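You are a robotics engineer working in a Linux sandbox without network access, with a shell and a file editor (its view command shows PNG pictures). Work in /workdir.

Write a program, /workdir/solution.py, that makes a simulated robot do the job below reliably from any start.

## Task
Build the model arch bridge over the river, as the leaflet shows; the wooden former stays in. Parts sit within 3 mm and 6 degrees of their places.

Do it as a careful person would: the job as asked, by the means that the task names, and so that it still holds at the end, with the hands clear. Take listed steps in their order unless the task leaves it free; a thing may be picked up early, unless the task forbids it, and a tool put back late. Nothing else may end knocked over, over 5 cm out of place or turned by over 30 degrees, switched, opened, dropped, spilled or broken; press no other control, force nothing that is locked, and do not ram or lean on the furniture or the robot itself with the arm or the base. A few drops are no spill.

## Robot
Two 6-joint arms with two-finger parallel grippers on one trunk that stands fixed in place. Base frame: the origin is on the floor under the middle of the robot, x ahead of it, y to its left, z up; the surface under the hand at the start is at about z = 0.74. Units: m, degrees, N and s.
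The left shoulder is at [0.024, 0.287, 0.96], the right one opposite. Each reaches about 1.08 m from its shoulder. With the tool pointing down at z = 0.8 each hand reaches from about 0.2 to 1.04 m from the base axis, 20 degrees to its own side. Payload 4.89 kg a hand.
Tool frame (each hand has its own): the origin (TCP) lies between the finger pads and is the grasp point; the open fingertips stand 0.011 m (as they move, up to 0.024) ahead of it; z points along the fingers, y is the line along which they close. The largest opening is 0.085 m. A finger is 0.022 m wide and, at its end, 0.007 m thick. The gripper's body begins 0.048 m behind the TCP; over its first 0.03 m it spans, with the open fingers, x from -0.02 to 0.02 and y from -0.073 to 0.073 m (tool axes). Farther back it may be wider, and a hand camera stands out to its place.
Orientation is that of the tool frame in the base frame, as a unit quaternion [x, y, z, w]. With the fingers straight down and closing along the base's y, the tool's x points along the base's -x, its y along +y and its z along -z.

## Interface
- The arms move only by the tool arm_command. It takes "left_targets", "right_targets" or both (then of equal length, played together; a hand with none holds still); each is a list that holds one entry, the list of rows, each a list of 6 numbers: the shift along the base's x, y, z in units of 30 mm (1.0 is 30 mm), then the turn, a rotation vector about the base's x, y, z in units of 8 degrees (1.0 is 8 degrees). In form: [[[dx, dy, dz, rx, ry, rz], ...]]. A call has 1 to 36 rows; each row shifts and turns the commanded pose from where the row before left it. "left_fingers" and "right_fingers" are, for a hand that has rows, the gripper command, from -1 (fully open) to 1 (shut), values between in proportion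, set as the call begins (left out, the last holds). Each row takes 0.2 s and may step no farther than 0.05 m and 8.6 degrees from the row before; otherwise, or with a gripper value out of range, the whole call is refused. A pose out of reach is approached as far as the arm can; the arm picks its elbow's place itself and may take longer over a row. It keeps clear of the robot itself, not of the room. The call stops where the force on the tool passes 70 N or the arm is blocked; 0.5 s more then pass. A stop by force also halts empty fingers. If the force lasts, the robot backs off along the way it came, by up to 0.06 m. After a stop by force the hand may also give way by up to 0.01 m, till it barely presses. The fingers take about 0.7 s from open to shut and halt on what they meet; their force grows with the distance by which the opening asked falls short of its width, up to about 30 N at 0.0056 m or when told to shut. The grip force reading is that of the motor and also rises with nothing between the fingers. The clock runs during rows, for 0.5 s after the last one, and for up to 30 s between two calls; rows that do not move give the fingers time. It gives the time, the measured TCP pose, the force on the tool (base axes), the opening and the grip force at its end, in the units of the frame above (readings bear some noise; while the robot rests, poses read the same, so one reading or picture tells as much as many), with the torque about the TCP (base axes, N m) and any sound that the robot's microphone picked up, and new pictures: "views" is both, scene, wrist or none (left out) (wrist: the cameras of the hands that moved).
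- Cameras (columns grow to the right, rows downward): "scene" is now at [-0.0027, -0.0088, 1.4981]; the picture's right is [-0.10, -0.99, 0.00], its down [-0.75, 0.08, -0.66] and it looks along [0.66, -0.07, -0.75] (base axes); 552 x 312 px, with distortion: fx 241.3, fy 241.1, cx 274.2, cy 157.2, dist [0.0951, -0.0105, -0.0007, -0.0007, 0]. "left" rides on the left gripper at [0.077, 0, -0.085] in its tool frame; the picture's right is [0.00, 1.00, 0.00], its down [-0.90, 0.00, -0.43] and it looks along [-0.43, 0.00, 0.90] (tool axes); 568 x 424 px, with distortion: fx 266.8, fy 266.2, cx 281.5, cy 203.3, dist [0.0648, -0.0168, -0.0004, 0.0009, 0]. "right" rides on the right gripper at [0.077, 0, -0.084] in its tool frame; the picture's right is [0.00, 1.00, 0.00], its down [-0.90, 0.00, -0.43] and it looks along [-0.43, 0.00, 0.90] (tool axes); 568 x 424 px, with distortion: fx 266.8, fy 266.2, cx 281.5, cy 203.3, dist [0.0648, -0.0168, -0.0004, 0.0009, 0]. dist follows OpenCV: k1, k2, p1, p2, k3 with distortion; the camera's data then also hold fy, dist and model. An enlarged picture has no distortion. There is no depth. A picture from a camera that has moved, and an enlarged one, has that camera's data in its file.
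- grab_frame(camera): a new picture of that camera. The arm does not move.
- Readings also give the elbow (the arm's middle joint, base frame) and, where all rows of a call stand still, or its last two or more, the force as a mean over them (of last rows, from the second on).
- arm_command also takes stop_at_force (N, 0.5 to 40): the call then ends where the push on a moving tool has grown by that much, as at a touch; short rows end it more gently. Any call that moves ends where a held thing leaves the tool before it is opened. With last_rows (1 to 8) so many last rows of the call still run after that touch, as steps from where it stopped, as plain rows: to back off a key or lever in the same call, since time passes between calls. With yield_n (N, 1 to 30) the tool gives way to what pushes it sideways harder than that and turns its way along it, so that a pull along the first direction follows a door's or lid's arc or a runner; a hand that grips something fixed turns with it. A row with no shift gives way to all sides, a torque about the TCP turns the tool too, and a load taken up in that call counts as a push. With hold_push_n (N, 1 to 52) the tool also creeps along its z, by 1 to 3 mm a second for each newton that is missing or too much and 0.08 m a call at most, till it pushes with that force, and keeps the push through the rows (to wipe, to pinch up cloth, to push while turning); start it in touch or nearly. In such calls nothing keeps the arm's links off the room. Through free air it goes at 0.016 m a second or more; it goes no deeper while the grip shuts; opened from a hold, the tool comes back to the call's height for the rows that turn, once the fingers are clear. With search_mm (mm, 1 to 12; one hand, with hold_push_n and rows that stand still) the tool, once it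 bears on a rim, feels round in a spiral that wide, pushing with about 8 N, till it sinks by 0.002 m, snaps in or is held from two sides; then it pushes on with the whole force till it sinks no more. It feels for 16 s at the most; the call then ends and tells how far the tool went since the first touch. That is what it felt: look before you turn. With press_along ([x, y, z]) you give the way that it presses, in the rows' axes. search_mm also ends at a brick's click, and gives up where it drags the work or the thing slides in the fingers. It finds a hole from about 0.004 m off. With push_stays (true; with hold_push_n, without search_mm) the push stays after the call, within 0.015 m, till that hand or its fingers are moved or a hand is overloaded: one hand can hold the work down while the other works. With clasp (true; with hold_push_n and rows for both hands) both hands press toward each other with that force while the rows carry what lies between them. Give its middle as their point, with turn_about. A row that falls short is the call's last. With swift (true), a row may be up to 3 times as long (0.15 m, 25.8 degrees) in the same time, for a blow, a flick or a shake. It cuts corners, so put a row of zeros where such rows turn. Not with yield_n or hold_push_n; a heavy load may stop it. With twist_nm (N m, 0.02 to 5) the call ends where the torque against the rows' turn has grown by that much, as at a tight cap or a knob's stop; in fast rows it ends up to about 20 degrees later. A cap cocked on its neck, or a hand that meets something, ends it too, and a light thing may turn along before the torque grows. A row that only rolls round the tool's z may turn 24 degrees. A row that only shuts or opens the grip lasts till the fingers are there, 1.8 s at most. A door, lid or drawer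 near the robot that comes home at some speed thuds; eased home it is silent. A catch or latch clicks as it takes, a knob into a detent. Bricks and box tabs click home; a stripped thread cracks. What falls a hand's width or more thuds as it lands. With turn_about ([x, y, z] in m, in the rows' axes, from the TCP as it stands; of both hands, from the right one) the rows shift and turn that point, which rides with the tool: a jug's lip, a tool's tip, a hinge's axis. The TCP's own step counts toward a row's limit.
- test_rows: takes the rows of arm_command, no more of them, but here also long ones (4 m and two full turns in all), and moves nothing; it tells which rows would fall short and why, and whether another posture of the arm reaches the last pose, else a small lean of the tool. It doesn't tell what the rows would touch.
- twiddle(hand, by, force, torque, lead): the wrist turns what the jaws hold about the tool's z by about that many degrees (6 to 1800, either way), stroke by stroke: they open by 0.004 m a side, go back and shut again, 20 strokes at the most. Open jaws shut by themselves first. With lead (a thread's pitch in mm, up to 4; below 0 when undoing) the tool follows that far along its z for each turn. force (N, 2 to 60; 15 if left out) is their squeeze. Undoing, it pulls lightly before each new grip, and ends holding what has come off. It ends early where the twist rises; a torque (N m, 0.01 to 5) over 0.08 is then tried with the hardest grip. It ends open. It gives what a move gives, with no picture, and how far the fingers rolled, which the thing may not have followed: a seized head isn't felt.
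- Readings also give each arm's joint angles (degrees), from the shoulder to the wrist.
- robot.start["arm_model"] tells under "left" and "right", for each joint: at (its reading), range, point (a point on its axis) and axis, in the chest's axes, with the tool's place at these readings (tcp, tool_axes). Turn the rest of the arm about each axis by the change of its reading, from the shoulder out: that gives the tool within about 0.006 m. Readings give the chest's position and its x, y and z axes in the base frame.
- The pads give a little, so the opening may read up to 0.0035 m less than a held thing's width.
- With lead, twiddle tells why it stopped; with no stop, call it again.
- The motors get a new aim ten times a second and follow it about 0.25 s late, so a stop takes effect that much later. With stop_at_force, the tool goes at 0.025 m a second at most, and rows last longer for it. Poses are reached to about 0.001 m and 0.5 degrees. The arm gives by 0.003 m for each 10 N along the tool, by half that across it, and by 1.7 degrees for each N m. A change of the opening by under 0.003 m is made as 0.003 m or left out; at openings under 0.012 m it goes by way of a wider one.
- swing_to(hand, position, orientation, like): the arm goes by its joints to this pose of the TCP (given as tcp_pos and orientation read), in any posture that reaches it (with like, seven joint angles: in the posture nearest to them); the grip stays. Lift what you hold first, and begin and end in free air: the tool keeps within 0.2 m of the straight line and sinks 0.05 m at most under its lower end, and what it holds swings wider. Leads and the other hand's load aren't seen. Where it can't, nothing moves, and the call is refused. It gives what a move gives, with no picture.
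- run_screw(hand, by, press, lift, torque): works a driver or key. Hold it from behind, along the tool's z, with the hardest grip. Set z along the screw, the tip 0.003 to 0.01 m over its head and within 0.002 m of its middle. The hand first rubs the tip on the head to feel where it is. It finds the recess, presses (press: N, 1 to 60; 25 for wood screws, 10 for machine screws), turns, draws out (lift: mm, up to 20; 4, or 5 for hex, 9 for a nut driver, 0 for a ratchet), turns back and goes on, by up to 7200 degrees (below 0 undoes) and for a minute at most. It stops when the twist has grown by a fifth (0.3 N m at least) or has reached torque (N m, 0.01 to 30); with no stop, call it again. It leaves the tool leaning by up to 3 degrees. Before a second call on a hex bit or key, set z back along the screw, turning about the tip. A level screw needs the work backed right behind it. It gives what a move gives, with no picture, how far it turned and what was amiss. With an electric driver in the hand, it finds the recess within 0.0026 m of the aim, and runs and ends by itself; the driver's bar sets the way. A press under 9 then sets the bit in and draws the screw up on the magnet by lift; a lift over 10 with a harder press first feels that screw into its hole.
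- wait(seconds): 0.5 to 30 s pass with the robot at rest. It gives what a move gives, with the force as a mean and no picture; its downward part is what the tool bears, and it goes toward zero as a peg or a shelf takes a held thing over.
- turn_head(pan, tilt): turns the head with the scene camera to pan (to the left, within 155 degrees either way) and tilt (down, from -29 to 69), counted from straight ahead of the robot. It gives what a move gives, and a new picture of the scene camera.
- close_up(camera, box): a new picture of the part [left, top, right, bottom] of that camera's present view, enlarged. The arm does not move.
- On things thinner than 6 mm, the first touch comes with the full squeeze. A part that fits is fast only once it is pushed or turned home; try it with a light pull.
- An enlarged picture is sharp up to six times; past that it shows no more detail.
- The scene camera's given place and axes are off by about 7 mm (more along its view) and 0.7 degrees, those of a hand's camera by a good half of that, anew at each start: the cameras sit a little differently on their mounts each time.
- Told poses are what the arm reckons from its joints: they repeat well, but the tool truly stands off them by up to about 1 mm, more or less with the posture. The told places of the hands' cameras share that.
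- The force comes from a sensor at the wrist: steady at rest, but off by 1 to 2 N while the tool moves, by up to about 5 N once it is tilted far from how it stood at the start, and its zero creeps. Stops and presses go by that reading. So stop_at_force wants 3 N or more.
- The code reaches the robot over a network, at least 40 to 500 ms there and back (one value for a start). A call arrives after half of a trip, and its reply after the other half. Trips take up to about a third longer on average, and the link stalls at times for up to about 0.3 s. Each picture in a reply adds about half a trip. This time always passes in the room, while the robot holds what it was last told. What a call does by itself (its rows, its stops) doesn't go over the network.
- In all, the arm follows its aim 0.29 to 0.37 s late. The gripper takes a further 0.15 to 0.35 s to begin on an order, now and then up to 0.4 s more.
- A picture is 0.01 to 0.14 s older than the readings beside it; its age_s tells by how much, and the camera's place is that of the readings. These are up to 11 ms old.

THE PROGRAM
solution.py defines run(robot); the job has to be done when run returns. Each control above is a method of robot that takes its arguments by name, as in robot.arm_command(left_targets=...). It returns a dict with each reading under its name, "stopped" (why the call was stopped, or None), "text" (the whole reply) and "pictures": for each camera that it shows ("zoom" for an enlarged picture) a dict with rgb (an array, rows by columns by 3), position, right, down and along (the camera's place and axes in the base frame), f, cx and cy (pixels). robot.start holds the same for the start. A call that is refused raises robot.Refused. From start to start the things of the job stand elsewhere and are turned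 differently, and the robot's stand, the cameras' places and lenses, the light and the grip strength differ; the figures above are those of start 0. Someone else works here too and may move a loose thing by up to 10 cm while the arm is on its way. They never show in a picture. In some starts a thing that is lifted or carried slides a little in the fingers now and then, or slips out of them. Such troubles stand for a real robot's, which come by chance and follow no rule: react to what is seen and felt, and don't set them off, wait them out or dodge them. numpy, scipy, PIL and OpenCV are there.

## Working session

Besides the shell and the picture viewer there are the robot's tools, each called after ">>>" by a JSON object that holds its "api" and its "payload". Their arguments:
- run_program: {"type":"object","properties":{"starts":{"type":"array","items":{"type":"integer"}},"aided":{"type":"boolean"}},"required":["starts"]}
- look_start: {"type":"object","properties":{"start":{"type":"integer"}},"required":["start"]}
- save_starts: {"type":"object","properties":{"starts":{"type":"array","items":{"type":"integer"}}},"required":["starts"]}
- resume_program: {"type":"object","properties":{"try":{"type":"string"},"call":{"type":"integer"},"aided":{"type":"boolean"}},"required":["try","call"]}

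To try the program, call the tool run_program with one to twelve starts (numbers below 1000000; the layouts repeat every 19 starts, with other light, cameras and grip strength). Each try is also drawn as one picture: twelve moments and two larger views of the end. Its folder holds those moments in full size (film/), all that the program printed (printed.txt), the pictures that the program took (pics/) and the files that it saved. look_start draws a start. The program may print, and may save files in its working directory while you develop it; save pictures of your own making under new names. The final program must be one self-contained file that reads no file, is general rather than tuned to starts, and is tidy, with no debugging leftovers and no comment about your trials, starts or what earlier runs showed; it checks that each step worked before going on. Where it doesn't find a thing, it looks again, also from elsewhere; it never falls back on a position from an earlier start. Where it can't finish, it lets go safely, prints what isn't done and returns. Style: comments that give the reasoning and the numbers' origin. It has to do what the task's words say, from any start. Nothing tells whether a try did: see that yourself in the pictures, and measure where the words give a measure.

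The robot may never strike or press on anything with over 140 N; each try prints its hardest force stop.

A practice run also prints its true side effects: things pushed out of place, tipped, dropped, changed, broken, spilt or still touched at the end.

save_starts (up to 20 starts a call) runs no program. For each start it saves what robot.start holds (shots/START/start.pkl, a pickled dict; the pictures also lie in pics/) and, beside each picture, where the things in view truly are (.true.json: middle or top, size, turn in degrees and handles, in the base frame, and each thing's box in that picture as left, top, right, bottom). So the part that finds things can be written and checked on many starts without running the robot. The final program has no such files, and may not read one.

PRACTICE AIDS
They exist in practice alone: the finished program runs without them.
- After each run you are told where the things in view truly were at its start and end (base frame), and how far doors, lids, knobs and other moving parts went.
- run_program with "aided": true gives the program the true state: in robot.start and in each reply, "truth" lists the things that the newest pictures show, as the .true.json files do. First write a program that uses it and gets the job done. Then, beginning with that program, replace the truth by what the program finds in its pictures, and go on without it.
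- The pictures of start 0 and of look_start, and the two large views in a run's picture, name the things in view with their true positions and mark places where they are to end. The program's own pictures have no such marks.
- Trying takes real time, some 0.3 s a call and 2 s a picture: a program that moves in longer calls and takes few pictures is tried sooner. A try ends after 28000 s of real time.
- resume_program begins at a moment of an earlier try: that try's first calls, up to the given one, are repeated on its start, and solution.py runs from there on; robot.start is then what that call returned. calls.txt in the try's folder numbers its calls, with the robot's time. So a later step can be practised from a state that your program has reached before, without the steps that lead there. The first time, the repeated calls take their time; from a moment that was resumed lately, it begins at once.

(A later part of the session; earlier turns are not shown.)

```bash
cd /workdir && sed -n 1560,1930p solution.py
```

```text
        self.aim = poses[-1]
        return None

    def move(self, *corners, tolerance=3, **options):
        """Go through free air along straight lines, easing round the corners."""
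        poses = []
        for start, end in zip((self.aim, *corners), corners):
            line = between(self.side, start, end, 15, 3.5)
            poses += line[:1] + line[2:-1:2] + line[-1:] * 2
        end = corners[-1]
        stopped = self.play(poses, **options)
        if not stopped and norm(difference(end, self.tool)) > 2:
            stopped = self.play([end] * 5)  # a stretched arm is slow to arrive
        if not stopped and norm(difference(end, self.tool)) > 2:
            self.aim = self.tool
            stopped = self.play([end] * 5)
        miss = difference(end, self.tool)
        if stopped or norm(miss) > tolerance:
            self.aim = self.tool
            raise Trouble(stopped or f"the {self.name} arm fell short by {miss.round(1)}", self.tool[:3, 3])
        # Half of what is left counts as a lasting offset of the commanded pose.
        self.aim = shift(*miss[:3] / 2) @ pose(end[:3, 3], turn(miss[3:] / 2)[:3, :3] @ end[:3, :3])

    def feel(self, target, step, force):
        """Go straight to a pose in short rows, up to a push of `force` N."""
        return self.play(between(self.side, self.aim, target, step, 1), stop_at_force=force)

    def fingers(self, opening):
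        """The option that asks for an opening; the command runs from 85.2 mm down to 0."""
        return {self.name + "_fingers": float(np.clip(1 - opening / 42.6, -1, 1))}

    def open_to(self, opening):
        self.held = None
        if self.play([self.aim] * 4, **self.fingers(opening)):
            self.play([self.aim] * 4)  # a touch that comes and goes ends a call before the fingers are there

    def grip(self, shape, grasp, tool):
        """Shut on a thing for which the hand should be at `tool`. False if the width is wrong."""
        # Jaws that are told to shut would shoot a crown far away if it slips. A squeeze of 4.5 mm gives
        # about 20 N and is well over the 3 mm that is the jaws' least step; under that they chatter.
        asked = grasp.width - 4.5 if bulges(shape, grasp.width) else 0
        self.open_to(asked)
        self.empty = max(asked + 2, grasp.width - 4)
        if self.empty < self.opening < grasp.width + 4:
            # The pads centre the thing between them; along them it keeps the arm's miss.
            miss = (inv(self.tool) @ tool)[:3, 3] * (1, 0, 1)
            self.held, self.width = Thing(shape, shift(*miss) @ grasp.grip), self.opening
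        return self.held is not None

    def viewpoint(self, target, distance, sight, heading):
        """The tool pose whose camera sees a target along `sight`, with the fingers toward `heading`."""
        ahead = turn(Z * heading)[:3, 0]
        right = unit(np.cross(sight, ahead)) * -1
        # 6 degrees above the picture's middle, the target stays clear of the fingers.
        camera = pose(target - distance * sight, np.c_[right, np.cross(sight, right), sight]) @ turn(X * -6)
        return camera @ inv(LENS)


# ------------------------------------------------------------ the workplace

def in_seat(seen, due, slack=0.0):
    """Whether a part lies in its seat, with a margin to the task's 3 mm and 6 degrees.

    A part on a pocket's rim, or a tree that leans in its hole, has a corner over
    4.5 mm off. The wedges have no pockets and can be off by any amount.
    """
    return (apart(seen, due) < 3.2 + slack and seen.pose[2, 2] > 0
            and (seen.shape not in WEDGES or norm(seen.middle - due.middle) < 2.4))


def box_round(things, margin):
    corners = np.vstack([thing.corners for thing in things])
    return (corners[:, None] + margin * np.vstack([np.eye(3), -np.eye(3)])).reshape(-1, 3)


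class Workplace:
    """What stands where, and how the robot gets about and finds that out."""

    def __init__(self, robot):
        self.head = Head(robot, "scene")
        self.hands = {1: Hand(robot, "left", 1), -1: Hand(robot, "right", -1)}
        self.base = None
        self.fixtures, self.loose, self.built = [], [], []
        self.mistaken = []  # things that turned out not to be where they were seen
        self.setbacks = 0  # troubles since the last part was seated

    @property
    def table(self):
        return self.base.pose[2, 3] if self.base else TABLE

    def things(self, but=None):
        return [thing for thing in self.fixtures + self.loose + self.built if thing is not but]

    def missing(self):
        counts = {shape: number - sum(thing.shape is shape for thing in self.loose + self.built)
                  for shape, number in KIT.items()}
        return {shape: number for shape, number in counts.items() if number > 0}

    def travel(self, hand, target, opening=None, rise=(0, 0)):
        """Take a hand to a pose. The other one is parked first, unless it holds something."""
        other, things = self.hands[-hand.side], self.things()
        if other.held:
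            things += [other.load, Thing(gripper(other.opening).shape, other.tool)]
        elif target is not hand.home:
            self.park(other)
        widest = max(hand.opening, opening or 0)
        # An empty hand keeps over the trees, in case one stands elsewhere by now.
        way = way_between(hand.side, hand.aim, target, widest, things, self.table,
                          hand.held, rise, floor=0 if hand.held else self.table + 145)
        came_from, hand.came_from = hand.came_from, None
        if way is None and (hand.held or came_from is None):
            raise Trouble(f"no free way for the {hand.name} hand")
        if way is None:  # from a tight spot, it goes back the way it came
            hand.move(came_from, tolerance=8)
            return self.travel(hand, target, opening, rise)
        if widest > hand.opening + 5 and room_at(hand.side, hand.aim, widest, cloud_of(things)) < 8:
            hand.move(way[0], tolerance=8)  # clear of things before the fingers spread
        hand.move(*way, tolerance=8, **({} if opening is None else hand.fingers(opening)))
        hand.came_from = way[-2]

    def park(self, *hands):
        for hand in hands or self.hands.values():
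            if not hand.parked:
                self.travel(hand, hand.home)

    def view_from(self, hand, target, distance, heading, leans, aside=0.0):
        """Bring a hand's camera over a target, at the first lean that the arm can reach."""
        outward, points = unit((target - (60, 420 * hand.side, 0)) * (1, 1, 0)), cloud_of(self.things())
        for lean, swing in itertools.product(leans, (0, 20, -20, 40, -40)):
            sight = unit(outward * np.tan(np.radians(lean)) + Y * aside - Z)
            tool = hand.viewpoint(target, distance, sight, heading + swing)
            if (room_at(hand.side, tool, 85, points) > 25 and gripper(85).lowest(tool) > self.table + 125
                    and Posture(hand.side, tool).stretch < STRETCH - 8):
                self.travel(hand, tool, 85)
                return True
        return False

    def find_base(self):
        self.park()
        for pan, tilt in ((0, 46), (25, 46), (-25, 46), (0, 60)):
            self.head.face(pan, tilt)
            frame = turn(Z * pan) @ shift(z=TABLE)
            places = grid(frame, (450, 1000), (-350, 350))
            view = self.head.look(places, 0.45)
            self.head.grey = grey_in(view, grid(frame, (600, 900), (-250, 250)))
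            found = search([Finder(view, self.head.grey, places.mean(0))], {BASE: 1}, places, [])
            if found:
                self.base = fitted([view], found[0], [], ON_TABLE, reaches=(8, 5, 3, 2, 1))
                return
        raise Trouble("the base is nowhere in view")

    def calibrate(self):
        """Find each hand camera's mount and the base's pose from views all round the base."""
        # Until the leaflet has been found, the hands assume that it stands right behind the mat.
        self.fixtures = [self.base, Thing(LEAFLET, self.base.pose @ shift(y=-170))]
        places, shots = grid(self.base.pose, (-40, 40), (-40, 40)), []
        for hand in self.hands.values():
            for heading, distance, leans in ((-90, 250, (0, 15, 30)), (0, 270, (45, 35)), (90, 250, (0, 15, 30)),
                                             (180, 270, (0, 15, 30)), (0, 420, (10, 20, 30))):
                if self.view_from(hand, self.base.middle, distance, heading * hand.side, leans):
                    view = hand.look(box_round([self.base], 35))
                    hand.grey = grey_in(view, grid(self.base.pose, (-170, 170), (-120, 100)))
                    guesses = Finder(view, hand.grey, self.base.middle).candidates(BASE, np.eye(4), places, 3)
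                    seen = max((fitted([view], guess, [], (6, 6, 6, 1, 1, 3), reaches=(8, 5, 3, 2, 1))
                                for guess in guesses), key=lambda thing: thing.score)
                    if seen.score > 0.6:
                        shots.append((hand, view, view.camera, seen.middle))
            if sum(shot[0] is hand for shot in shots) < 3:
                raise Trouble(f"the {hand.name} hand doesn't see the base from enough sides")
        start = shift(*(np.mean([shot[3] for shot in shots], axis=0) - self.base.middle) * (1, 1, 0)) @ self.base.pose

        def arrange(values):
            base = Thing(BASE, start @ shift(*values[12:15]) @ turn(Z * values[15]))
            mounts = {1: nudge(values[:6]), -1: nudge(values[6:12])}
            return [(view, shift(*hand.side * values[16:]) @ told @ mounts[hand.side], base)
                    for hand, view, told, _ in shots]

        # Two mounts, the base, and half of what the arms differ by. The spreads
        # of mounts and arms are the robot's own figures.
        values, support = fit(arrange, [3, 3, 5, 0.5, 0.5, 0.5] * 2 + [5, 5, 1, 1] + [0.5] * 3,
                              reaches=(8, 6, 4, 2.5, 1.5, 1, 0.7))
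        if support < 0.6:
            raise Trouble("the hands' views of the base don't agree")
        for hand, mount in ((self.hands[1], values[:6]), (self.hands[-1], values[6:12])):
            hand.mount, hand.offset = nudge(mount), hand.side * values[16:]
            hand.aim = shift(*hand.offset) @ hand.aim
        seen, self.base.pose = self.base.middle, arrange(values)[0][2].pose
        # At the base's distance the head's 0.7 degrees count twice as much as its 7 mm, so it is
        # turned to agree with the hands. Each later look at the base refines that.
        sights = unit(apply(inv(self.head.told()), np.array([seen, self.base.middle])))
        self.head.mount = turn(np.degrees(np.cross(*sights)))

    def align(self, view, spread):
        """Correct a view's camera on the base. Returns the change."""
        camera = view.camera
        return nudge(fit(lambda values: [(view, camera @ nudge(values), self.base)], spread, self.built)[0])

    def hand_finder(self, side, about, heading=0, aside=0.0, size=250):
        """A list with a finder for a hand's picture of the table round a point, empty if out of reach."""
        hand, about = self.hands[side], np.r_[about[:2], self.table]
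        if not self.view_from(hand, about, 180 + size, heading, (0, 10, 20, 30, 40), aside):
            return []
        view = hand.look(grid(pose(about), (-size, size), (-size, size), size), 280 / size)
        self.align(view, [0.7] * 3 + [0.1] * 3)
        return [Finder(view, hand.grey, about)]

    def head_finder(self, points, detail):
        """A list with a finder for the head's picture of the points."""
        self.park()
        view = self.head.look(np.vstack([points, box_round([self.base], 20)]), detail)
        self.head.mount = self.head.mount @ self.align(view, [4, 4, 6, 0.4, 0.4, 0.4])
        return [Finder(view, self.head.grey, self.base.middle)]

    def whole_finder(self):
        return self.head_finder(apply(self.base.pose, block((-520, 380), (-270, 340), (0, 110))), 0.8)

    def survey(self):
        """Find the fixtures and the parts, which all stand upright at first."""
        frame = self.base.pose
        finders = [finder for side in (-1, 1) for finder in self.hand_finder(side, apply(frame, (170 * side, 20, 0)))]
        finders += self.whole_finder()
        self.fixtures = [self.base]
        self.fixtures += search(finders[-1:], {LEAFLET: 1}, grid(frame, (-200, 200), (-280, -120)), self.fixtures)
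        self.fixtures += search(finders[-1:], {RACK: 1, STAND: 1}, grid(frame, (-520, 380), (-150, 150)), self.fixtures)
        self.loose = search(finders, KIT, grid(frame, *WORKPLACE), self.fixtures)
        self.find_missing(CONVINCING)

    def outlooks(self):
        """Finders with their places: the head's, then the hands' from behind, beside and before the base."""
        whole = self.whole_finder()
        yield whole, grid(self.base.pose, *WORKPLACE)
        for (x, y, heading), side in itertools.product(((100, -120, -90), (260, 0, 90), (130, 220, 0)), (1, -1)):
            about = apply(self.base.pose, (x * side, y, 0))
            yield self.hand_finder(side, about, heading * side) + whole, grid(pose(about), (-220, 220), (-220, 220))

    def close_outlook(self, site, size):
        """Finders for the table round a site, and its places. Views from either side see past the bridge."""
        site = np.r_[site[:2], self.table]
        side, square = 1 if site[1] > 0 else -1, grid(pose(site), (-size, size), (-size, size))
        finders = self.hand_finder(side, site, 0, -0.35 * side, size)
        finders += self.hand_finder(-side, site, 0, 0.35 * side, size)
        finders += self.head_finder(np.vstack([square, square + 110 * Z]), 1.1)
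        return finders, square

    def sightings(self, finders, places):
        """What the finders take for missing parts, which may lie in any way; less so where that has misled."""
        found = search(finders, self.missing(), places, self.things(), fallen=True)
        for thing in found:
            if thing.score < CERTAIN:
                thing.score -= 0.04 * sum(other.shape is thing.shape and norm(other.middle - thing.middle) < 35
                                          for other in self.mistaken)
        return found

    def find_missing(self, least, *at_hand):
        """Look for missing parts, in the outlooks at hand and then all over."""
        doubtful, sites = [], []
        for finders, places in itertools.chain(at_hand, self.outlooks()) if self.missing() else ():
            for thing in self.sightings(finders, places):
                # In only two views, a known thing's edges can pass for another that lies on it.
                borrowed = len(finders) < 3 and any(touching(other, thing) for other in self.things())
                (self.loose if thing.score >= CERTAIN and not borrowed else doubtful).append(thing)
            if not self.missing():
                return
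        # Since nothing better has turned up, the best of the doubtful ones get a closer look.
        for thing in sorted(doubtful, key=lambda thing: -thing.score):
            if thing.shape in self.missing() and all(norm(thing.middle - site) > 70 for site in sites):
                sites.append(thing.middle)
        found = [thing for site in sites[:3] for thing in self.sightings(*self.close_outlook(site, 130))]
        for thing in sorted(found, key=lambda thing: -thing.score):
            if thing.score > least and thing.shape in self.missing() and has_room(thing, self.things()):
                self.loose.append(thing)

    def on_model(self, thing):
        return over_base(apply(inv(self.base.pose), thing.cloud), -3).any()

    def recheck(self, finders, thing):
        """Forget a part that the pictures don't show; a built one that has left its seat is loose again."""
        others, views, built = self.things(thing), [finder.view for finder in finders], thing in self.built
        covered = any(overlap(Thing(thing.shape, shift(z=height) @ thing.pose), other)
                      for other in others for height in (10, 20))
        if not built:
            seen = thing if covered else nearby(views, thing, others)
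        elif not covered:
            seen = refound(views, thing, others)
        elif thing.shape in WEDGES:
            seen = slid_out(finders, thing, others)
        else:
            return  # it is caught between a pocket or peg and what lies on it
        (score, shown), unmoved = (verdict(finders, refitted(finders, each, others), others) for each in (seen, thing))
        if unmoved[0] > score + 0.1:  # the edges alone have led the fit astray
            seen, (score, shown) = thing, unmoved
        # Where little of a part shows, it scores down to 0.4 and can't be measured.
        gone = shown > (0.15 if built else 0.7) and score < (0.3 if covered or shown < 1.5 else LIKELY)
        # The parts under a built one add up to 1 mm to its offset.
        moved = score > CONVINCING and (covered or shown > 0.7) and not (built and in_seat(seen, thing, slack=1))
        if gone or moved:
            (self.built if built else self.loose).remove(thing)
        if moved:
            self.loose.append(seen)

    def take_stock(self, site):
        """Check the parts round a place where something may have moved, and look for missing ones."""
        finders, square = self.close_outlook(site, 200)
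        for thing in self.loose[::-1]:
            self.recheck(finders, thing)
        self.find_missing(CONVINCING, (finders, square))
        # What hasn't turned up may lie on the model and hide the built parts.
        if self.built and (self.setbacks > 2 or not self.missing()):
            if norm((site - self.base.middle)[:2]) > 150:  # from there the hands didn't see all of the model
                finders, square = self.close_outlook(self.base.middle, 200)
            for thing in self.built[::-1]:
                self.recheck(finders, thing)
            self.find_missing(CONVINCING, (finders, square))


# ----------------------------------------------------------------- the job

GOOD_FIT = 0.72  # a true fit of a held part has over 0.8 of its edges confirmed


class Builder(Workplace):
    def __init__(self, robot):
        super().__init__(robot)
        self.preparations = [self.find_base, self.calibrate, self.survey, self.lay_out]
        self.steps = []    # (shape, seats in the room)
        self.sites = []    # places that want a look, since something may have moved there
        self.random = np.random.default_rng(0)

    def lay_out(self):
        self.steps = [(shape, [self.base.pose @ seat for seat in seats]) for shape, seats in STEPS]

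    def open_steps(self):
        """The steps that aren't done, each with its empty seats."""
        steps = [(shape, [seat for seat in seats if not any(thing.pose is seat for thing in self.built)])
                 for shape, seats in self.steps]
        return [step for step in steps if step[1]]

    # -- choosing a carry

    def options(self, thing):
        """A thing's grasps and the hands for it. After setbacks, chance brings other choices up."""
        found, scatter = grasps(thing, self.table), 3 * np.clip(self.setbacks - 1, 0, 4)
        for grasp in found:
            grasp.cost += self.random.uniform(0, scatter)
        return found, [(1.5 * hand.parked + self.random.uniform(0, scatter), side)
                       for side, hand in self.hands.items()]

    def first(self, offers, others, accept=lambda move: True):
        """The first of the offered moves that has a free way. Of much the same moves only one is tried."""
        tried = set()
        for move in itertools.islice(offers, 1000):
            kind = move.thing, move.side, id(move.goal), *move.put[:2, 0].round()
            if len(tried) > 10:
                break
            if kind in tried:
                continue
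            tried.add(kind)
            start = self.hands[move.side].aim if move.grasp.tool is None else move.grasp.tool
            if way_between(move.side, start, shift(z=HOVER) @ move.put, move.grasp.width,
                           [thing for thing in others if thing is not move.thing], self.table,
                           Thing(move.thing.shape, move.grasp.grip), (25, 3)) and accept(move):
                return move
        return None

    def to_seat(self, things, seats, others, options=None):
        goals, offers = [(0, seat) for seat in seats], []
        for thing in things:
            found, sides = options or self.options(thing)
            rest = [other for other in others if other is not thing]
            offers.append(moves(thing, found, goals, rest, self.table, sides))
        return self.first(heapq.merge(*offers), others)
```

```bash
cd /workdir && sed -n 1930,2303p solution.py
```

```text
        return self.first(heapq.merge(*offers), others)

    def free_spots(self, thing, others):
        """(cost, point) for the roomiest spots on the table before the base."""
        places = grid(self.base.pose, (-260, 260), (40, 280), 20)
        places = places[(places[:, 0] > 430) & (norm((places - thing.middle)[:, :2], axis=1) > 40)]
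        room = KDTree(cloud_of(others)[:, :2]).query(places[:, :2])[0]
        costs = (thing.shape.radius + 90 - room).clip(0) / 6 + norm(places - thing.middle, axis=1) / 100
        spots = []
        for k in np.argsort(costs):
            if len(spots) < 5 and all(norm(places[k] - spot) > 70 for _, spot in spots):
                spots.append((costs[k], places[k]))
        return spots

    def to_table(self, thing, most_turns, others, options=None, accept=lambda move: True):
        """A carry to a free spot that leaves the thing as near to upright as can be."""
        shape, near = thing.shape, KDTree(cloud_of(others)[:, :2])
        found, sides = options or self.options(thing)
        for turns in sorted(set(turns_needed(shape))):
            if turns > most_turns:
                break
            goals = []
            for rest in itertools.compress(rests(shape), np.equal(turns_needed(shape), turns)):
                yaws = range(0, 360, 30) if turns or shape.alike else [0]
                for (cost, spot), yaw in itertools.product(self.free_spots(thing, others), yaws):
                    goal = Thing(shape, pose(spot) @ turn(Z * yaw) @ landing(thing, rest))
                    if (near.query(goal.cloud[::10, :2])[0].min() > 20
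                            and abs(apply(inv(self.base.pose), goal.corners)[:, 0]).max() < 300):
                        goals.append((cost, goal.pose))
            move = self.first(moves(thing, found, goals, others, self.table, sides), others, accept)
            if move:
                return move
        return None

    def onward(self, thing, seats, others):
        """An action that seats a thing or brings it nearer to upright, or None."""
        turns = turns_needed(thing.shape)[rest_of(thing)]
        move = self.to_seat([thing], seats, others)
        if np.isinf(turns) and not move:
            for _, spot in self.free_spots(thing, others):
                for plan in handovers(thing, others, self.table, spot):
                    return functools.partial(self.hand_over, thing, *plan)
            return None
        move = move or self.to_table(thing, turns - 1, others)
        return move and functools.partial(self.carry, move)

    def aside(self, thing, accept=lambda move: True):
        """An action that takes a thing to a free spot, or None. Only off the model may it be tipped for that."""
        most_turns = np.inf if self.on_model(thing) else turns_needed(thing.shape)[rest_of(thing)]
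        move = self.to_table(thing, most_turns, self.things(thing), accept=accept)
        return move and functools.partial(self.carry, move)

    def eases(self, relay, move, seats):
        """Whether setting a part down in between spares it an awkward carry to its seat."""
        better = self.to_seat([Thing(move.thing.shape, relay.goal)], seats, self.things(move.thing))
        return better and better.cost < move.cost - 10

    def choices(self, shape, seats):
        """What could be done next for a step, the best first; None for what turns out not to work."""
        parts = [thing for thing in self.loose if thing.shape is shape]
        # Whatever lies on the model comes off first, the topmost before the rest.
        for thing in sorted(filter(self.on_model, self.loose), key=lambda thing: -thing.corners[:, 2].max()):
            if thing in parts and any(apart(thing, Thing(shape, seat)) < 15 for seat in seats):
                yield self.onward(thing, seats, self.things(thing))
            yield self.aside(thing)
        move = self.to_seat(parts, seats, self.things())
        if move and move.cost > 20:
            yield self.aside(move.thing, lambda relay: self.eases(relay, move, seats))
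        yield move and functools.partial(self.carry, move)
        for thing in parts:
            yield self.onward(thing, seats, self.things(thing))
        for thing in parts:
            yield self.aside(thing, lambda move: self.onward(Thing(shape, move.goal), seats, self.things(thing)))
        for thing in parts:
            sites = np.array([thing.middle] + [seat[:3, 3] for seat in seats])
            distance = {other: KDTree(sites).query(other.cloud)[0].min() for other in self.loose if other is not thing}
            neighbours = [other for other in sorted(distance, key=distance.get) if distance[other] < 150]
            # The nearest neighbours are thought away one after the other, till that helps.
            for count in range(1, min(len(neighbours), 5) + 1):
                rest = [other for other in self.things(thing) if other not in neighbours[:count]]
                if self.onward(thing, seats, rest) or self.to_table(thing, np.inf, rest):
                    yield self.aside(neighbours[count - 1])
                    break
        for thing in parts:
            best = min(drags(thing, self.things(thing), self.table), key=lambda way: way[0], default=None)
            yield best and functools.partial(self.drag, thing, *best[1:])
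        # Where a shove leaves a thing can't be foreseen, so it waits till the parts have been seen anew.
        # It goes for a part itself, or else for what the part leans on.
        props = [other for other in self.loose if other not in parts and any(touching(other, part) for part in parts)]
        for thing in parts + props if self.setbacks > 1 else ():
            ways = list(itertools.islice(pushes(thing, self.things(thing), self.table), self.setbacks - 1))
            yield ways and functools.partial(self.push, thing, *ways[-1])

    # -- one carry

    def not_there(self, thing, message):
        """Forget a loose thing. Returns the trouble to raise."""
        self.loose.remove(thing)
        self.mistaken.append(thing)
        return Trouble(message, thing.middle)

    def confirm(self, hand, thing):
        """Measure a loose thing with the hand's camera; it is forgotten if it isn't there."""
        view = hand.look(box_round([thing], 22))
        finder, others = Finder(view, hand.grey, thing.middle), self.things(thing)
        seen = nearby([view], thing, others)
        score = finder.judged(seen, others)[0]
        # In the arm's shadow the colours fade, so a close fit of the edges may make up for them.
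        if seen.score < max(0.6, 1.1 - score):
            raise self.not_there(thing, f"the {thing.shape.name} isn't where it was thought to be")
        upright_tree = not thing.shape.alike and not rest_of(thing)
        thing.pose = shift(*seen.middle - thing.middle) @ thing.pose if upright_tree else seen.pose

    def pick(self, hand, thing, grasp, opening):
        lift, before = lift_over(thing, grasp), Thing(thing.shape, thing.pose)
        self.travel(hand, raised(grasp.tool, lift), opening)
        self.confirm(hand, thing)
        if apart(before, thing) > 5:
            raise Trouble(f"the {thing.shape.name} lies a little elsewhere")
        tool = thing.pose @ inv(before.pose) @ grasp.tool
        hand.move(raised(tool, lift))
        if hand.feel(tool, 4, 12):
            hand.move(raised(tool, lift))
            raise Trouble(f"the fingers met something on the way down to the {thing.shape.name}", thing.middle)
        if not hand.grip(thing.shape, grasp, tool):
            hand.open_to(opening)
            hand.move(raised(tool, lift))
            raise self.not_there(thing, f"the fingers didn't shut on the {thing.shape.name}'s width")
        self.loose.remove(thing)

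    def two_views(self, hand, shown, guides):
        """Views of things by a hand and by the head, and how the guides lie off their places in them."""
        near = hand.look(box_round(shown, 30))
        far = self.head.look(box_round(shown, 45), screens=hand.screens)
        frame, far_camera = pose(shown[-1].middle), far.camera

        def offset(values):
            return frame @ shift(*values[:3]) @ turn(Z * values[3]) @ inv(frame)

        def arrange(values):
            cameras = (near, near.camera), (far, offset(values) @ far_camera @ shift(*values[4:]))
            return [(view, camera, Thing(thing.shape, offset(values) @ thing.pose))
                    for view, camera in cameras for thing in guides]

        rest = [thing for thing in self.things() if thing not in guides] + shown[:1]
        values, _ = fit(arrange, [1.2, 1.2, 0.6, 0.3, 1, 1, 1], rest, reaches=(3, 2, 1.5, 1, 0.7))
        return [near, far], offset(values)

    def measure_grip(self, hand, goal, guides):
        """Measure how the held thing sits. Returns the goal, corrected on its guides in the same pictures."""
        tool, load = hand.tool, hand.load
        views, offset = self.two_views(hand, [load, Thing(load.shape, goal)], guides)
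        # The pads let a thing slide along them and turn about their axis, a round one about
        # any. Its weight does most of that, so the leaps spread downward.
        stiff = 0.4 if load.shape.alike else 1.5
        down = unit(-tool[2, :3] * (1, 0, 1))
        leaps = np.array([np.r_[sunk * down + across * np.cross(Y, down), turned * Y] for sunk, across, turned
                          in itertools.product((0, 5, 10), (0, -5, 5), (0, -5, 5, -10, 10))])
        seen = load
        # Where the two cameras disagree, the hand's counts alone, though it is less sure of the distance.
        for used, far, doubt in ((views, 1, 0), (views, 2, 0), (views[:1], 1, 0.12)):
            if seen.score < 0.8:
                other = best_fit(used, load, self.things(), (2, 0.8, 2, stiff, 3, stiff), tool, far * leaps)
                other.score -= doubt
                seen = max(seen, other, key=lambda thing: thing.score)
        if guides:  # over its seat, the head sees the side of a deck or a parapet well
            seen = right_way_up([Finder(views[1], self.head.grey, seen.middle)], seen, self.things())
        hand.held = Thing(load.shape, inv(tool) @ (seen if seen.score > GOOD_FIT else load).pose, seen.score)
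        return offset @ goal

    def lower(self, hand, put, beyond):
        """Lower the held thing until it bears. Returns how far it stays above its place."""
        hand.move(shift(z=HOVER - 8) @ put, stop_at_force=12)
        hand.feel(shift(z=-beyond) @ put, 0.7, 10)
        return hand.tool[2, 3] - put[2, 3]

    def let_go(self, hand, opening):
        hand.play([shift(z=1.0) @ hand.aim])  # takes most of the push off, so that nothing springs away
        hand.open_to(hand.width + 4)  # the pads still keep a tree from tipping while it settles
        hand.open_to(opening)
        hand.move(raised(hand.aim, HOVER + 25))

    def seat(self, hand, move):
        """Put the held part home in its seat, and check it there."""
        shape, place = hand.held.shape, move.put @ move.grasp.grip
        # A parapet goes where the deck's grooves are, the rest by the base and what stands on it.
        guides = [thing for thing in [self.base] + self.built if thing.shape is DECK or shape is not PARAPET]
        points = cloud_of(self.things(), place[:3, 3])
        # The pockets take a part from 1.4 mm off; their rims stand 3.5 mm or more over the seats.
        for sidestep in ((0, 0), (0, 0), (1.5, 0), (-1.5, 0), (0, 1.5), (0, -1.5)):
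            put = shift(*sidestep) @ self.measure_grip(hand, place, guides) @ inv(hand.held.pose)
            room = min(room_at(hand.side, shift(z=height) @ put, move.release, points) for height in (0, HOVER))
            if hand.held.score < GOOD_FIT or room < 0.5:
                raise Trouble(f"the {shape.name} can't be seated as it sits in the fingers")
            if self.lower(hand, put, 2.5) < 2:
                break
            hand.move(shift(z=HOVER) @ put)
        else:
            raise Trouble(f"the {shape.name} doesn't go home", place[:3, 3])
        self.let_go(hand, move.release)
        thing = Thing(shape, move.goal)
        views, offset = self.two_views(hand, [thing], guides)
        due = Thing(shape, offset @ thing.pose)
        seen = refound(views, due, self.things())
        self.built.append(thing)
        if seen.score < 0.65 or not in_seat(seen, due):
            raise Trouble(f"the {shape.name} doesn't look right in its seat", thing.middle)
        self.setbacks = 0

    def set_down(self, hand, move):
        """Put the held thing on the table, and check it there."""
        shape, place = hand.held.shape, move.put @ move.grasp.grip
        self.measure_grip(hand, place, [])
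        self.lower(hand, place @ inv(hand.held.pose), 3)
        self.let_go(hand, move.release)
        thing = settled(Thing(shape, place), self.table)
        self.loose.append(thing)
        self.confirm(hand, thing)

    def carry(self, move):
        hand, seats = self.hands[move.side], [seat for _, seats in self.steps for seat in seats]
        if not hand.held:
            self.pick(hand, move.thing, move.grasp, move.opening)
            if self.on_model(move.thing):
                self.sites.append(self.base.middle)  # it may have hidden some damage
        self.travel(hand, shift(z=HOVER) @ move.put @ move.grasp.grip @ inv(hand.held.pose), rise=(25, 3))
        (self.seat if any(move.goal is seat for seat in seats) else self.set_down)(hand, move)

    def unload(self, hand, seats=()):
        """Bring what a hand holds to one of the seats if it can be done, or else to the table."""
        options = [Grasp(None, hand.held.pose, hand.width)], [(0, hand.side)]
        move = (self.to_seat([hand.load], seats, self.things(), options)
                or self.to_table(hand.load, np.inf, self.things(), options))
        if move:
            return self.carry(move)
        # It sits too oddly in the fingers for any of its rests, so it is lowered as it is and left to settle.
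        spots = self.free_spots(hand.load, self.things())
        _, spot = spots[self.setbacks % len(spots)]
        self.travel(hand, shift(*(spot - hand.load.middle) * (1, 1, 0)) @ hand.aim)
        self.sites.append(spot)
        self.put_down_here(hand)

    def put_down_here(self, hand):
        """Lower the held thing onto whatever is under it."""
        hand.feel(shift(z=self.table - 2 - hand.load.corners[:, 2].min()) @ hand.aim, 3, 5)
        self.let_go(hand, hand.width + 9)

    def hand_over(self, thing, side, give, opening, place, take):
        """Pass a thing from hand to hand, which turns it about an axis that no single grasp can."""
        giver, taker, shape = self.hands[side], self.hands[-side], thing.shape
        self.pick(giver, thing, give, opening)
        self.travel(giver, place @ inv(giver.held.pose), rise=(25, 0))
        self.measure_grip(giver, place, [])
        self.travel(taker, giver.load.pose @ inv(take.grip) @ shift(z=-80), take.width + 20)
        taker.move(taker.aim @ shift(z=40))
        giver.play([giver.aim])
        view = taker.look(box_round([giver.load], 20))
        view.screens += giver.screens
        seen = fitted([view], giver.load, [], (2, 2, 2, 2, 2, 2))
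        tool = seen.pose @ inv(take.grip)
        taker.move(tool @ shift(z=-40))
        if taker.feel(tool, 4, 10) or not taker.grip(shape, take, tool):
            taker.open_to(take.width + 20)
            taker.move(tool @ shift(z=-80))
            raise Trouble(f"the {taker.name} hand couldn't take the {shape.name} over")
        giver.open_to(give.width + 20)
        giver.move(giver.aim @ shift(z=-80))
        self.park(giver)
        needed, seats = self.open_steps()[0]
        self.unload(taker, seats if needed is shape else ())

    def drag(self, thing, side, tool, slide, place):
        """Slide a thing over the table with the rubber of the shut fingertips."""
        hand, before = self.hands[side], Thing(thing.shape, thing.pose)
        self.travel(hand, shift(z=30) @ tool, 0)
        self.confirm(hand, thing)
        if apart(before, thing) > 5:
            raise Trouble(f"the {thing.shape.name} lies a little elsewhere")
        hand.move(shift(z=8) @ tool)
        free = hand.force
        hand.feel(shift(z=-2) @ tool, 0.7, 8)  # the arm gives 0.3 mm for each N
        if (hand.force - free)[2] < 1.5:
            hand.move(shift(z=30) @ tool)
            raise self.not_there(thing, f"the fingertips felt no {thing.shape.name}")
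        hand.feel(shift(*slide) @ hand.aim, 4, 20)
        hand.move(shift(z=30) @ hand.aim)
        thing.pose = place
        self.confirm(hand, thing)

    def push(self, thing, side, tool, slide):
        """Shove a thing with the shut fingertips; it then has to be found again."""
        hand = self.hands[side]
        self.travel(hand, shift(z=45) @ tool, 0)
        if not hand.feel(tool, 4, 8):
            hand.feel(shift(*slide) @ tool, 4, 8)  # a loose part slides at under 2 N
            hand.play([shift(*-3 * unit(slide)) @ hand.aim])
        hand.move(shift(z=45) @ hand.aim)
        self.loose.remove(thing)
        raise Trouble(f"the {thing.shape.name} had to be shoved clear", thing.middle + slide)

    # -- the whole

    def next_part(self):
        shape, seats = self.open_steps()[0]
        if not any(thing.shape is shape for thing in self.loose):
            self.find_missing(LIKELY)
        if not any(thing.shape is shape for thing in self.loose):
            raise Trouble(f"no {shape.name} is to be seen", self.base.middle)
        for thing, seat in itertools.product(self.loose, seats):
            if thing.shape is shape and in_seat(thing, Thing(shape, seat)):  # it has fallen into place
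                self.loose.remove(thing)
                self.built.append(Thing(shape, seat))
                return
        # If a part has been knocked out, those of the later steps come off again. The trees stand clear.
        number = next(k for k, (_, step) in enumerate(self.steps) if any(seat is seats[0] for seat in step))
        later = [seat for _, step in self.steps[number + 1:-1] for seat in step]
        for thing in self.built[:]:
            if any(thing.pose is seat for seat in later):
                self.built.remove(thing)
                self.loose.append(Thing(thing.shape, thing.pose.copy()))
        action = next(filter(None, self.choices(shape, seats)), None)
        if not action:
            # They may have been seen wrongly, so they are looked for anew.
            self.loose = [thing for thing in self.loose if thing.shape is not shape]
            raise Trouble(f"no {shape.name} can be brought to its seat", self.base.middle)
        action()

    def advance(self):
        """Do the next thing that is due."""
        holders = [hand for hand in self.hands.values() if hand.held]
        if self.preparations:
            self.preparations[0]()
            del self.preparations[0]
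        elif holders:
            self.unload(holders[0])
        elif self.sites:
            self.take_stock(self.sites[0])
            del self.sites[0]
        else:
            self.next_part()
            if not self.open_steps():
                self.sites.append(self.base.middle)

    def attempt(self, action, *arguments):
        try:
            action(*arguments)
        except Trouble as trouble:
            print(f"Setback: {trouble}.")
            self.setbacks += 1
            if trouble.site is not None and not self.preparations:
                self.sites.append(trouble.site)
        except (ValueError, cv2.error) as error:  # a picture with nothing to fit mustn't end the job
            print(f"Setback: a picture couldn't be read ({error}).")
            self.setbacks += 1

    def build(self):
        # The 15 parts take about 20 rounds; the rest is for setbacks.
        for _ in range(100):
            if self.setbacks > 10 or not (self.preparations or self.sites or self.open_steps()):
                break
            self.attempt(self.advance)
        for hand in self.hands.values():
            for ending in (self.unload, self.put_down_here):
                if hand.held:
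                    self.attempt(ending, hand)
            self.attempt(self.park, hand)
        if self.preparations:
            print("Not done: the whole bridge.")
        for shape, seats in self.open_steps():
            print(f"Not done: {len(seats)} x {shape.name}.")


def run(robot):
    Builder(robot).build()
```

```bash
cd /workdir && cat src/z_dev.py | head -120; sed -n 320,332p runs/034_start92/calls.txt | cut -c1-400; ls runs/034_start92 runs/034_start92/film
```

```text
import time as _time, pickle as _pickle, os as _os
_N={'k':0,'t':_time.time(),'truth':{},'hit':{}}
np.set_printoptions(precision=2,suppress=True,linewidth=200)
INJECT=INJECT_CONFIG
_run=run
def run(robot):
    _N['robot']=robot;_N['rng']=np.random.default_rng((0 if INJECT.get('resume') else int(robot.start['pictures']['scene']['rgb'].sum()))+INJECT.get('seed',0))
    class Spy:
        def __getattr__(s,n):
            a=getattr(robot,n)
            if not callable(a) or isinstance(a,type): return a
            def f(**k):
                r=a(**k);_N['calls']=_N.get('calls',0)+1;_N['clock']=r.get('clock',_N.get('clock'))
                if r.get('truth'): _N['truth']=r['truth'];_pickle.dump((_N['calls'],_N['k'],r['truth']),open('truth.pkl','ab'))
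                return r
            return f
    try: _run(Spy())
    except Exception:
        import traceback;note('CRASH',traceback.format_exc());print('CRASH',traceback.format_exc()[-300:])
_travel=Workplace.travel
def _t(self,hand,target,opening=None,rise=(0,0)):
    if hand.held and rise==(25,3) and INJECT:
        n=hand.held.shape.name
        if not _N['hit'].get(n) and len(_N['hit'])<INJECT.get('most',99) and _N['rng'].random()<INJECT.get(n,INJECT.get('all',0)): _N['hit'][n]=1;_N['armed']=True
    return _travel(self,hand,target,opening,rise)
Workplace.travel=_t
_play=Hand.play
def _p(self,poses,**o):
    if self.held and _N.get('armed') and len(poses)>8:
        _N['armed']=False;a,b=INJECT.get('at',(0,1));k=int(np.clip(_N['rng'].uniform(a,b)*len(poses),3,len(poses)-4))
        _play(self,poses[:k],**o);h,w=self.held,self.width;note('INJECT',h.shape.name,self.load.middle,k,len(poses));self.held=None
        _play(self,poses[k:k+3],**self.fingers(min(w+25,85)));self.held=h
        _play(self,[poses[k+2]]*4,**self.fingers(0))
    return _play(self,poses,**o)
Hand.play=_p
_choices=Builder.choices
def _c(self,shape,seats):
    if INJECT.get('push') and self.setbacks and shape.name not in _N.setdefault('pushed',set()):
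        for t in [t for t in self.loose if t.shape is shape and any(touching(o,t) for o in self.things(t))]:
            w=next(pushes(t,self.things(t),self.table),None)
            if w: _N['pushed'].add(shape.name);yield functools.partial(self.push,t,*w)
    yield from _choices(self,shape,seats)
Builder.choices=_c
_print=print
def print(*a,**k):
    if k or not str(a[0]).startswith('Setback'): _print(*a,**k)
def note(tag,*a):
    out=[]
    if a and isinstance(a[0],View):
        v,things=a[:2];a=a[2:];_N['k']+=1;out.append(f"#{_N['k']}")
        _pickle.dump(dict(rgb=v.rgb.clip(0,255).astype(np.uint8),camera=v.camera,f=v.f,centre=v.centre,screens=v.screens,things=[(t.shape.name,t.pose) for t in things],extra=a),open(f"n{_N['k']:03d}_{tag}.pkl",'wb'))
        if tag in('base','missing','askew') or tag=='survey' and v.rgb.shape[1]>600: out+=[f'{t.shape.name[:9]} {t.score:.2f} {t.middle.round()};' for t in things]
    for x in a: out.append(f'{x:.2f}' if isinstance(x,(float,np.floating)) else str(x))
    print(f"[{_N.get('calls',0)} {_N.get('clock') or 0:.0f}s {_time.time()-_N['t']:.0f}r]",tag,*out,flush=True,file=open('log.txt','a'))
if INJECT.get('resume'):
    import re as _re,glob as _glob
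    _init=Builder.__init__
    def _i(self,robot):
        R,n=INJECT['resume'];d='/workdir/runs/'+R;st=dict(_N['robot'].wait(seconds=.5));st['pictures']={c:_N['robot'].grab_frame(camera=c)['pictures'][c] for c in('scene','left','right')}
        robot.start=st;_init(self,robot);SH={s.name:s for s in list(KIT)+[BASE,STAND,RACK,LEAFLET]}
        P=[_pickle.load(open(f'{d}/n{k:03d}_stock.pkl','rb')) for k in range(n,n+3)];T=[Thing(SH[a],b) for a,b in P[0]['things']];site,nf,nl=P[0]['extra'][3:6]
        v=np.array([float(x) for x in _re.search(r'mounts \[(.*?)\]',open(d+'/log.txt').read()).group(1).split()])
        for h,m in((self.hands[1],v[:6]),(self.hands[-1],v[6:12])): h.mount,h.offset=nudge(m),h.side*v[16:];h.aim=h.tool
        s=1 if site[1]>0 else -1
        for c,p in zip((self.hands[s],self.hands[-s],self.head),P): c.grey=p['extra'][1]
        self.head.mount=inv(self.head.told())@P[2]['camera']
        self.base=T[0];self.fixtures=T[:nf];self.loose=T[nf:nf+nl];self.lay_out();self.preparations=[];self.sites=[site]
        for t in T[nf+nl:]: self.built.append(Thing(t.shape,min((s for sh,se in self.steps if sh is t.shape for s in se),key=lambda s:norm(s-t.pose))))
    Builder.__init__=_i
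320 878.5 s close_up
321 878.9 s close_up
322 884.8 s arm_command
323 885.1 s close_up
324 886.8 s arm_command
325 891.1 s arm_command
326 893.4 s arm_command
327 898.9 s arm_command
328 900.6 s arm_command
329 903.1 s arm_command
330 911.2 s arm_command
331 912.5 s arm_command
332 919.9 s arm_command
runs/034_start92:
calls.txt
film
film.png
log.txt
n001_base.pkl
n002_calibrate.pkl
n003_calibrate.pkl
n004_calibrate.pkl
n005_calibrate.pkl
n006_calibrate.pkl
n007_calibrate.pkl
n008_calibrate.pkl
n009_calibrate.pkl
n010_calibrate.pkl
n011_calibrate.pkl
n012_survey.pkl
n013_survey.pkl
n014_survey.pkl
n015_confirm.pkl
n016_over.pkl
n017_overhead.pkl
n018_placed.pkl
n019_placedhead.pkl
n020_confirm.pkl
n021_over.pkl
n022_overhead.pkl
n023_placed.pkl
n024_placedhead.pkl
n025_confirm.pkl
n026_over.pkl
n027_overhead.pkl
n028_placed.pkl
n029_placedhead.pkl
n030_confirm.pkl
n031_over.pkl
n032_overhead.pkl
n033_placed.pkl
n034_placedhead.pkl
n035_confirm.pkl
n036_over.pkl
n037_overhead.pkl
n038_placed.pkl
n039_placedhead.pkl
n040_confirm.pkl
n041_stock.pkl
n042_stock.pkl
n043_stock.pkl
n044_missing.pkl
n045_stock.pkl
n046_stock.pkl
n047_stock.pkl
n048_confirm.pkl
n049_over.pkl
n050_overhead.pkl
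n051_placed.pkl
n052_placedhead.pkl
n053_confirm.pkl
n054_over.pkl
n055_overhead.pkl
n056_placed.pkl
n057_placedhead.pkl
n058_confirm.pkl
n059_over.pkl
n060_overhead.pkl
n061_placed.pkl
n062_placedhead.pkl
n063_confirm.pkl
n064_over.pkl
n065_overhead.pkl
n066_placed.pkl
n067_placedhead.pkl
n068_confirm.pkl
n069_over.pkl
n070_overhead.pkl
n071_placed.pkl
n072_placedhead.pkl
n073_confirm.pkl
n074_over.pkl
n075_overhead.pkl
n076_placed.pkl
n077_placedhead.pkl
n078_confirm.pkl
n079_over.pkl
n080_overhead.pkl
n081_placed.pkl
n082_placedhead.pkl
n083_confirm.pkl
n084_over.pkl
n085_overhead.pkl
n086_placed.pkl
n087_placedhead.pkl
n088_confirm.pkl
n089_over.pkl
n090_overhead.pkl
n091_placed.pkl
n092_placedhead.pkl
n093_confirm.pkl
n094_stock.pkl
n095_stock.pkl
n096_stock.pkl
n097_missing.pkl
n098_missing.pkl
n099_missing.pkl
n100_missing.pkl
n101_missing.pkl
n102_missing.pkl
n103_missing.pkl
n104_missing.pkl
n105_missing.pkl
n106_missing.pkl
n107_missing.pkl
n108_missing.pkl
n109_missing.pkl
n110_missing.pkl
n111_missing.pkl
n112_stock.pkl
n113_stock.pkl
n114_stock.pkl
n115_missing.pkl
n116_missing.pkl
n117_missing.pkl
n118_missing.pkl
n119_missing.pkl
n120_missing.pkl
n121_missing.pkl
n122_missing.pkl
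n123_missing.pkl
n124_missing.pkl
n125_missing.pkl
n126_missing.pkl
n127_missing.pkl
n128_missing.pkl
n129_missing.pkl
n130_stock.pkl
n131_stock.pkl
n132_stock.pkl
n133_missing.pkl
n134_missing.pkl
n135_missing.pkl
n136_missing.pkl
n137_missing.pkl
n138_missing.pkl
n139_missing.pkl
n140_missing.pkl
n141_missing.pkl
n142_missing.pkl
n143_missing.pkl
n144_missing.pkl
n145_missing.pkl
n146_missing.pkl
n147_missing.pkl
n148_missing.pkl
n149_missing.pkl
n150_missing.pkl
n151_missing.pkl
n152_missing.pkl
n153_missing.pkl
n154_missing.pkl
n155_missing.pkl
n156_stock.pkl
n157_stock.pkl
n158_stock.pkl
n159_missing.pkl
n160_missing.pkl
n161_missing.pkl
n162_missing.pkl
n163_missing.pkl
n164_missing.pkl
n165_missing.pkl
n166_missing.pkl
n167_missing.pkl
n168_missing.pkl
n169_missing.pkl
n170_missing.pkl
n171_missing.pkl
n172_missing.pkl
n173_missing.pkl
n174_missing.pkl
n175_missing.pkl
n176_missing.pkl
n177_missing.pkl
n178_missing.pkl
n179_missing.pkl
n180_missing.pkl
n181_missing.pkl
n182_stock.pkl
n183_stock.pkl
n184_stock.pkl
n185_missing.pkl
n186_missing.pkl
n187_missing.pkl
n188_missing.pkl
n189_missing.pkl
n190_missing.pkl
n191_missing.pkl
n192_missing.pkl
n193_missing.pkl
n194_missing.pkl
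n195_missing.pkl
n196_missing.pkl
n197_missing.pkl
n198_missing.pkl
n199_missing.pkl
n200_missing.pkl
n201_missing.pkl
n202_missing.pkl
n203_missing.pkl
n204_missing.pkl
n205_missing.pkl
n206_missing.pkl
n207_missing.pkl
n208_stock.pkl
n209_stock.pkl
n210_stock.pkl
n211_missing.pkl
n212_missing.pkl
n213_missing.pkl
n214_missing.pkl
n215_missing.pkl
n216_missing.pkl
n217_missing.pkl
n218_missing.pkl
n219_missing.pkl
n220_missing.pkl
n221_missing.pkl
n222_missing.pkl
n223_missing.pkl
n224_missing.pkl
n225_missing.pkl
n226_missing.pkl
n227_missing.pkl
n228_missing.pkl
n229_missing.pkl
n230_missing.pkl
n231_missing.pkl
n232_missing.pkl
n233_missing.pkl
n234_stock.pkl
n235_stock.pkl
n236_stock.pkl
n237_missing.pkl
n238_missing.pkl
n239_missing.pkl
n240_missing.pkl
n241_missing.pkl
n242_missing.pkl
n243_missing.pkl
n244_missing.pkl
n245_missing.pkl
n246_missing.pkl
n247_missing.pkl
n248_missing.pkl
n249_missing.pkl
n250_missing.pkl
n251_missing.pkl
n252_missing.pkl
n253_missing.pkl
n254_missing.pkl
n255_missing.pkl
n256_missing.pkl
n257_missing.pkl
n258_missing.pkl
n259_missing.pkl
n260_stock.pkl
n261_stock.pkl
n262_stock.pkl
n263_missing.pkl
n264_missing.pkl
n265_missing.pkl
n266_missing.pkl
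n267_missing.pkl
n268_missing.pkl
n269_missing.pkl
n270_missing.pkl
n271_missing.pkl
n272_missing.pkl
n273_missing.pkl
n274_missing.pkl
n275_missing.pkl
n276_missing.pkl
n277_missing.pkl
n278_missing.pkl
n279_missing.pkl
n280_missing.pkl
n281_missing.pkl
n282_missing.pkl
n283_missing.pkl
n284_missing.pkl
n285_missing.pkl
n286_stock.pkl
n287_stock.pkl
n288_stock.pkl
n289_missing.pkl
n290_missing.pkl
n291_missing.pkl
n292_missing.pkl
n293_missing.pkl
n294_missing.pkl
n295_missing.pkl
n296_missing.pkl
n297_missing.pkl
n298_missing.pkl
n299_missing.pkl
n300_missing.pkl
n301_missing.pkl
n302_missing.pkl
n303_missing.pkl
n304_missing.pkl
n305_missing.pkl
n306_missing.pkl
n307_missing.pkl
n308_missing.pkl
n309_missing.pkl
n310_missing.pkl
n311_missing.pkl
n312_stock.pkl
n313_stock.pkl
n314_stock.pkl
n315_missing.pkl
n316_missing.pkl
n317_missing.pkl
n318_missing.pkl
n319_missing.pkl
n320_missing.pkl
n321_missing.pkl
n322_missing.pkl
n323_missing.pkl
n324_missing.pkl
n325_missing.pkl
n326_missing.pkl
n327_missing.pkl
n328_missing.pkl
n329_missing.pkl
n330_missing.pkl
n331_missing.pkl
n332_missing.pkl
n333_missing.pkl
n334_missing.pkl
n335_missing.pkl
n336_missing.pkl
n337_missing.pkl
pics
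printed.txt
solution.py
truth.pkl

runs/034_start92/film:
00_0s.png
01_93s.png
02_241s.png
03_491s.png
04_938s.png
05_1299s.png
06_1622s.png
07_2244s.png
08_3084s.png
09_3814s.png
10_4462s.png
11_5035s.png
```

```bash
cd /workdir && cp solution.py v/final_035.py && md5sum solution.py
```

```text
b27d065119129a6482b15083aa5280a0  solution.py
```

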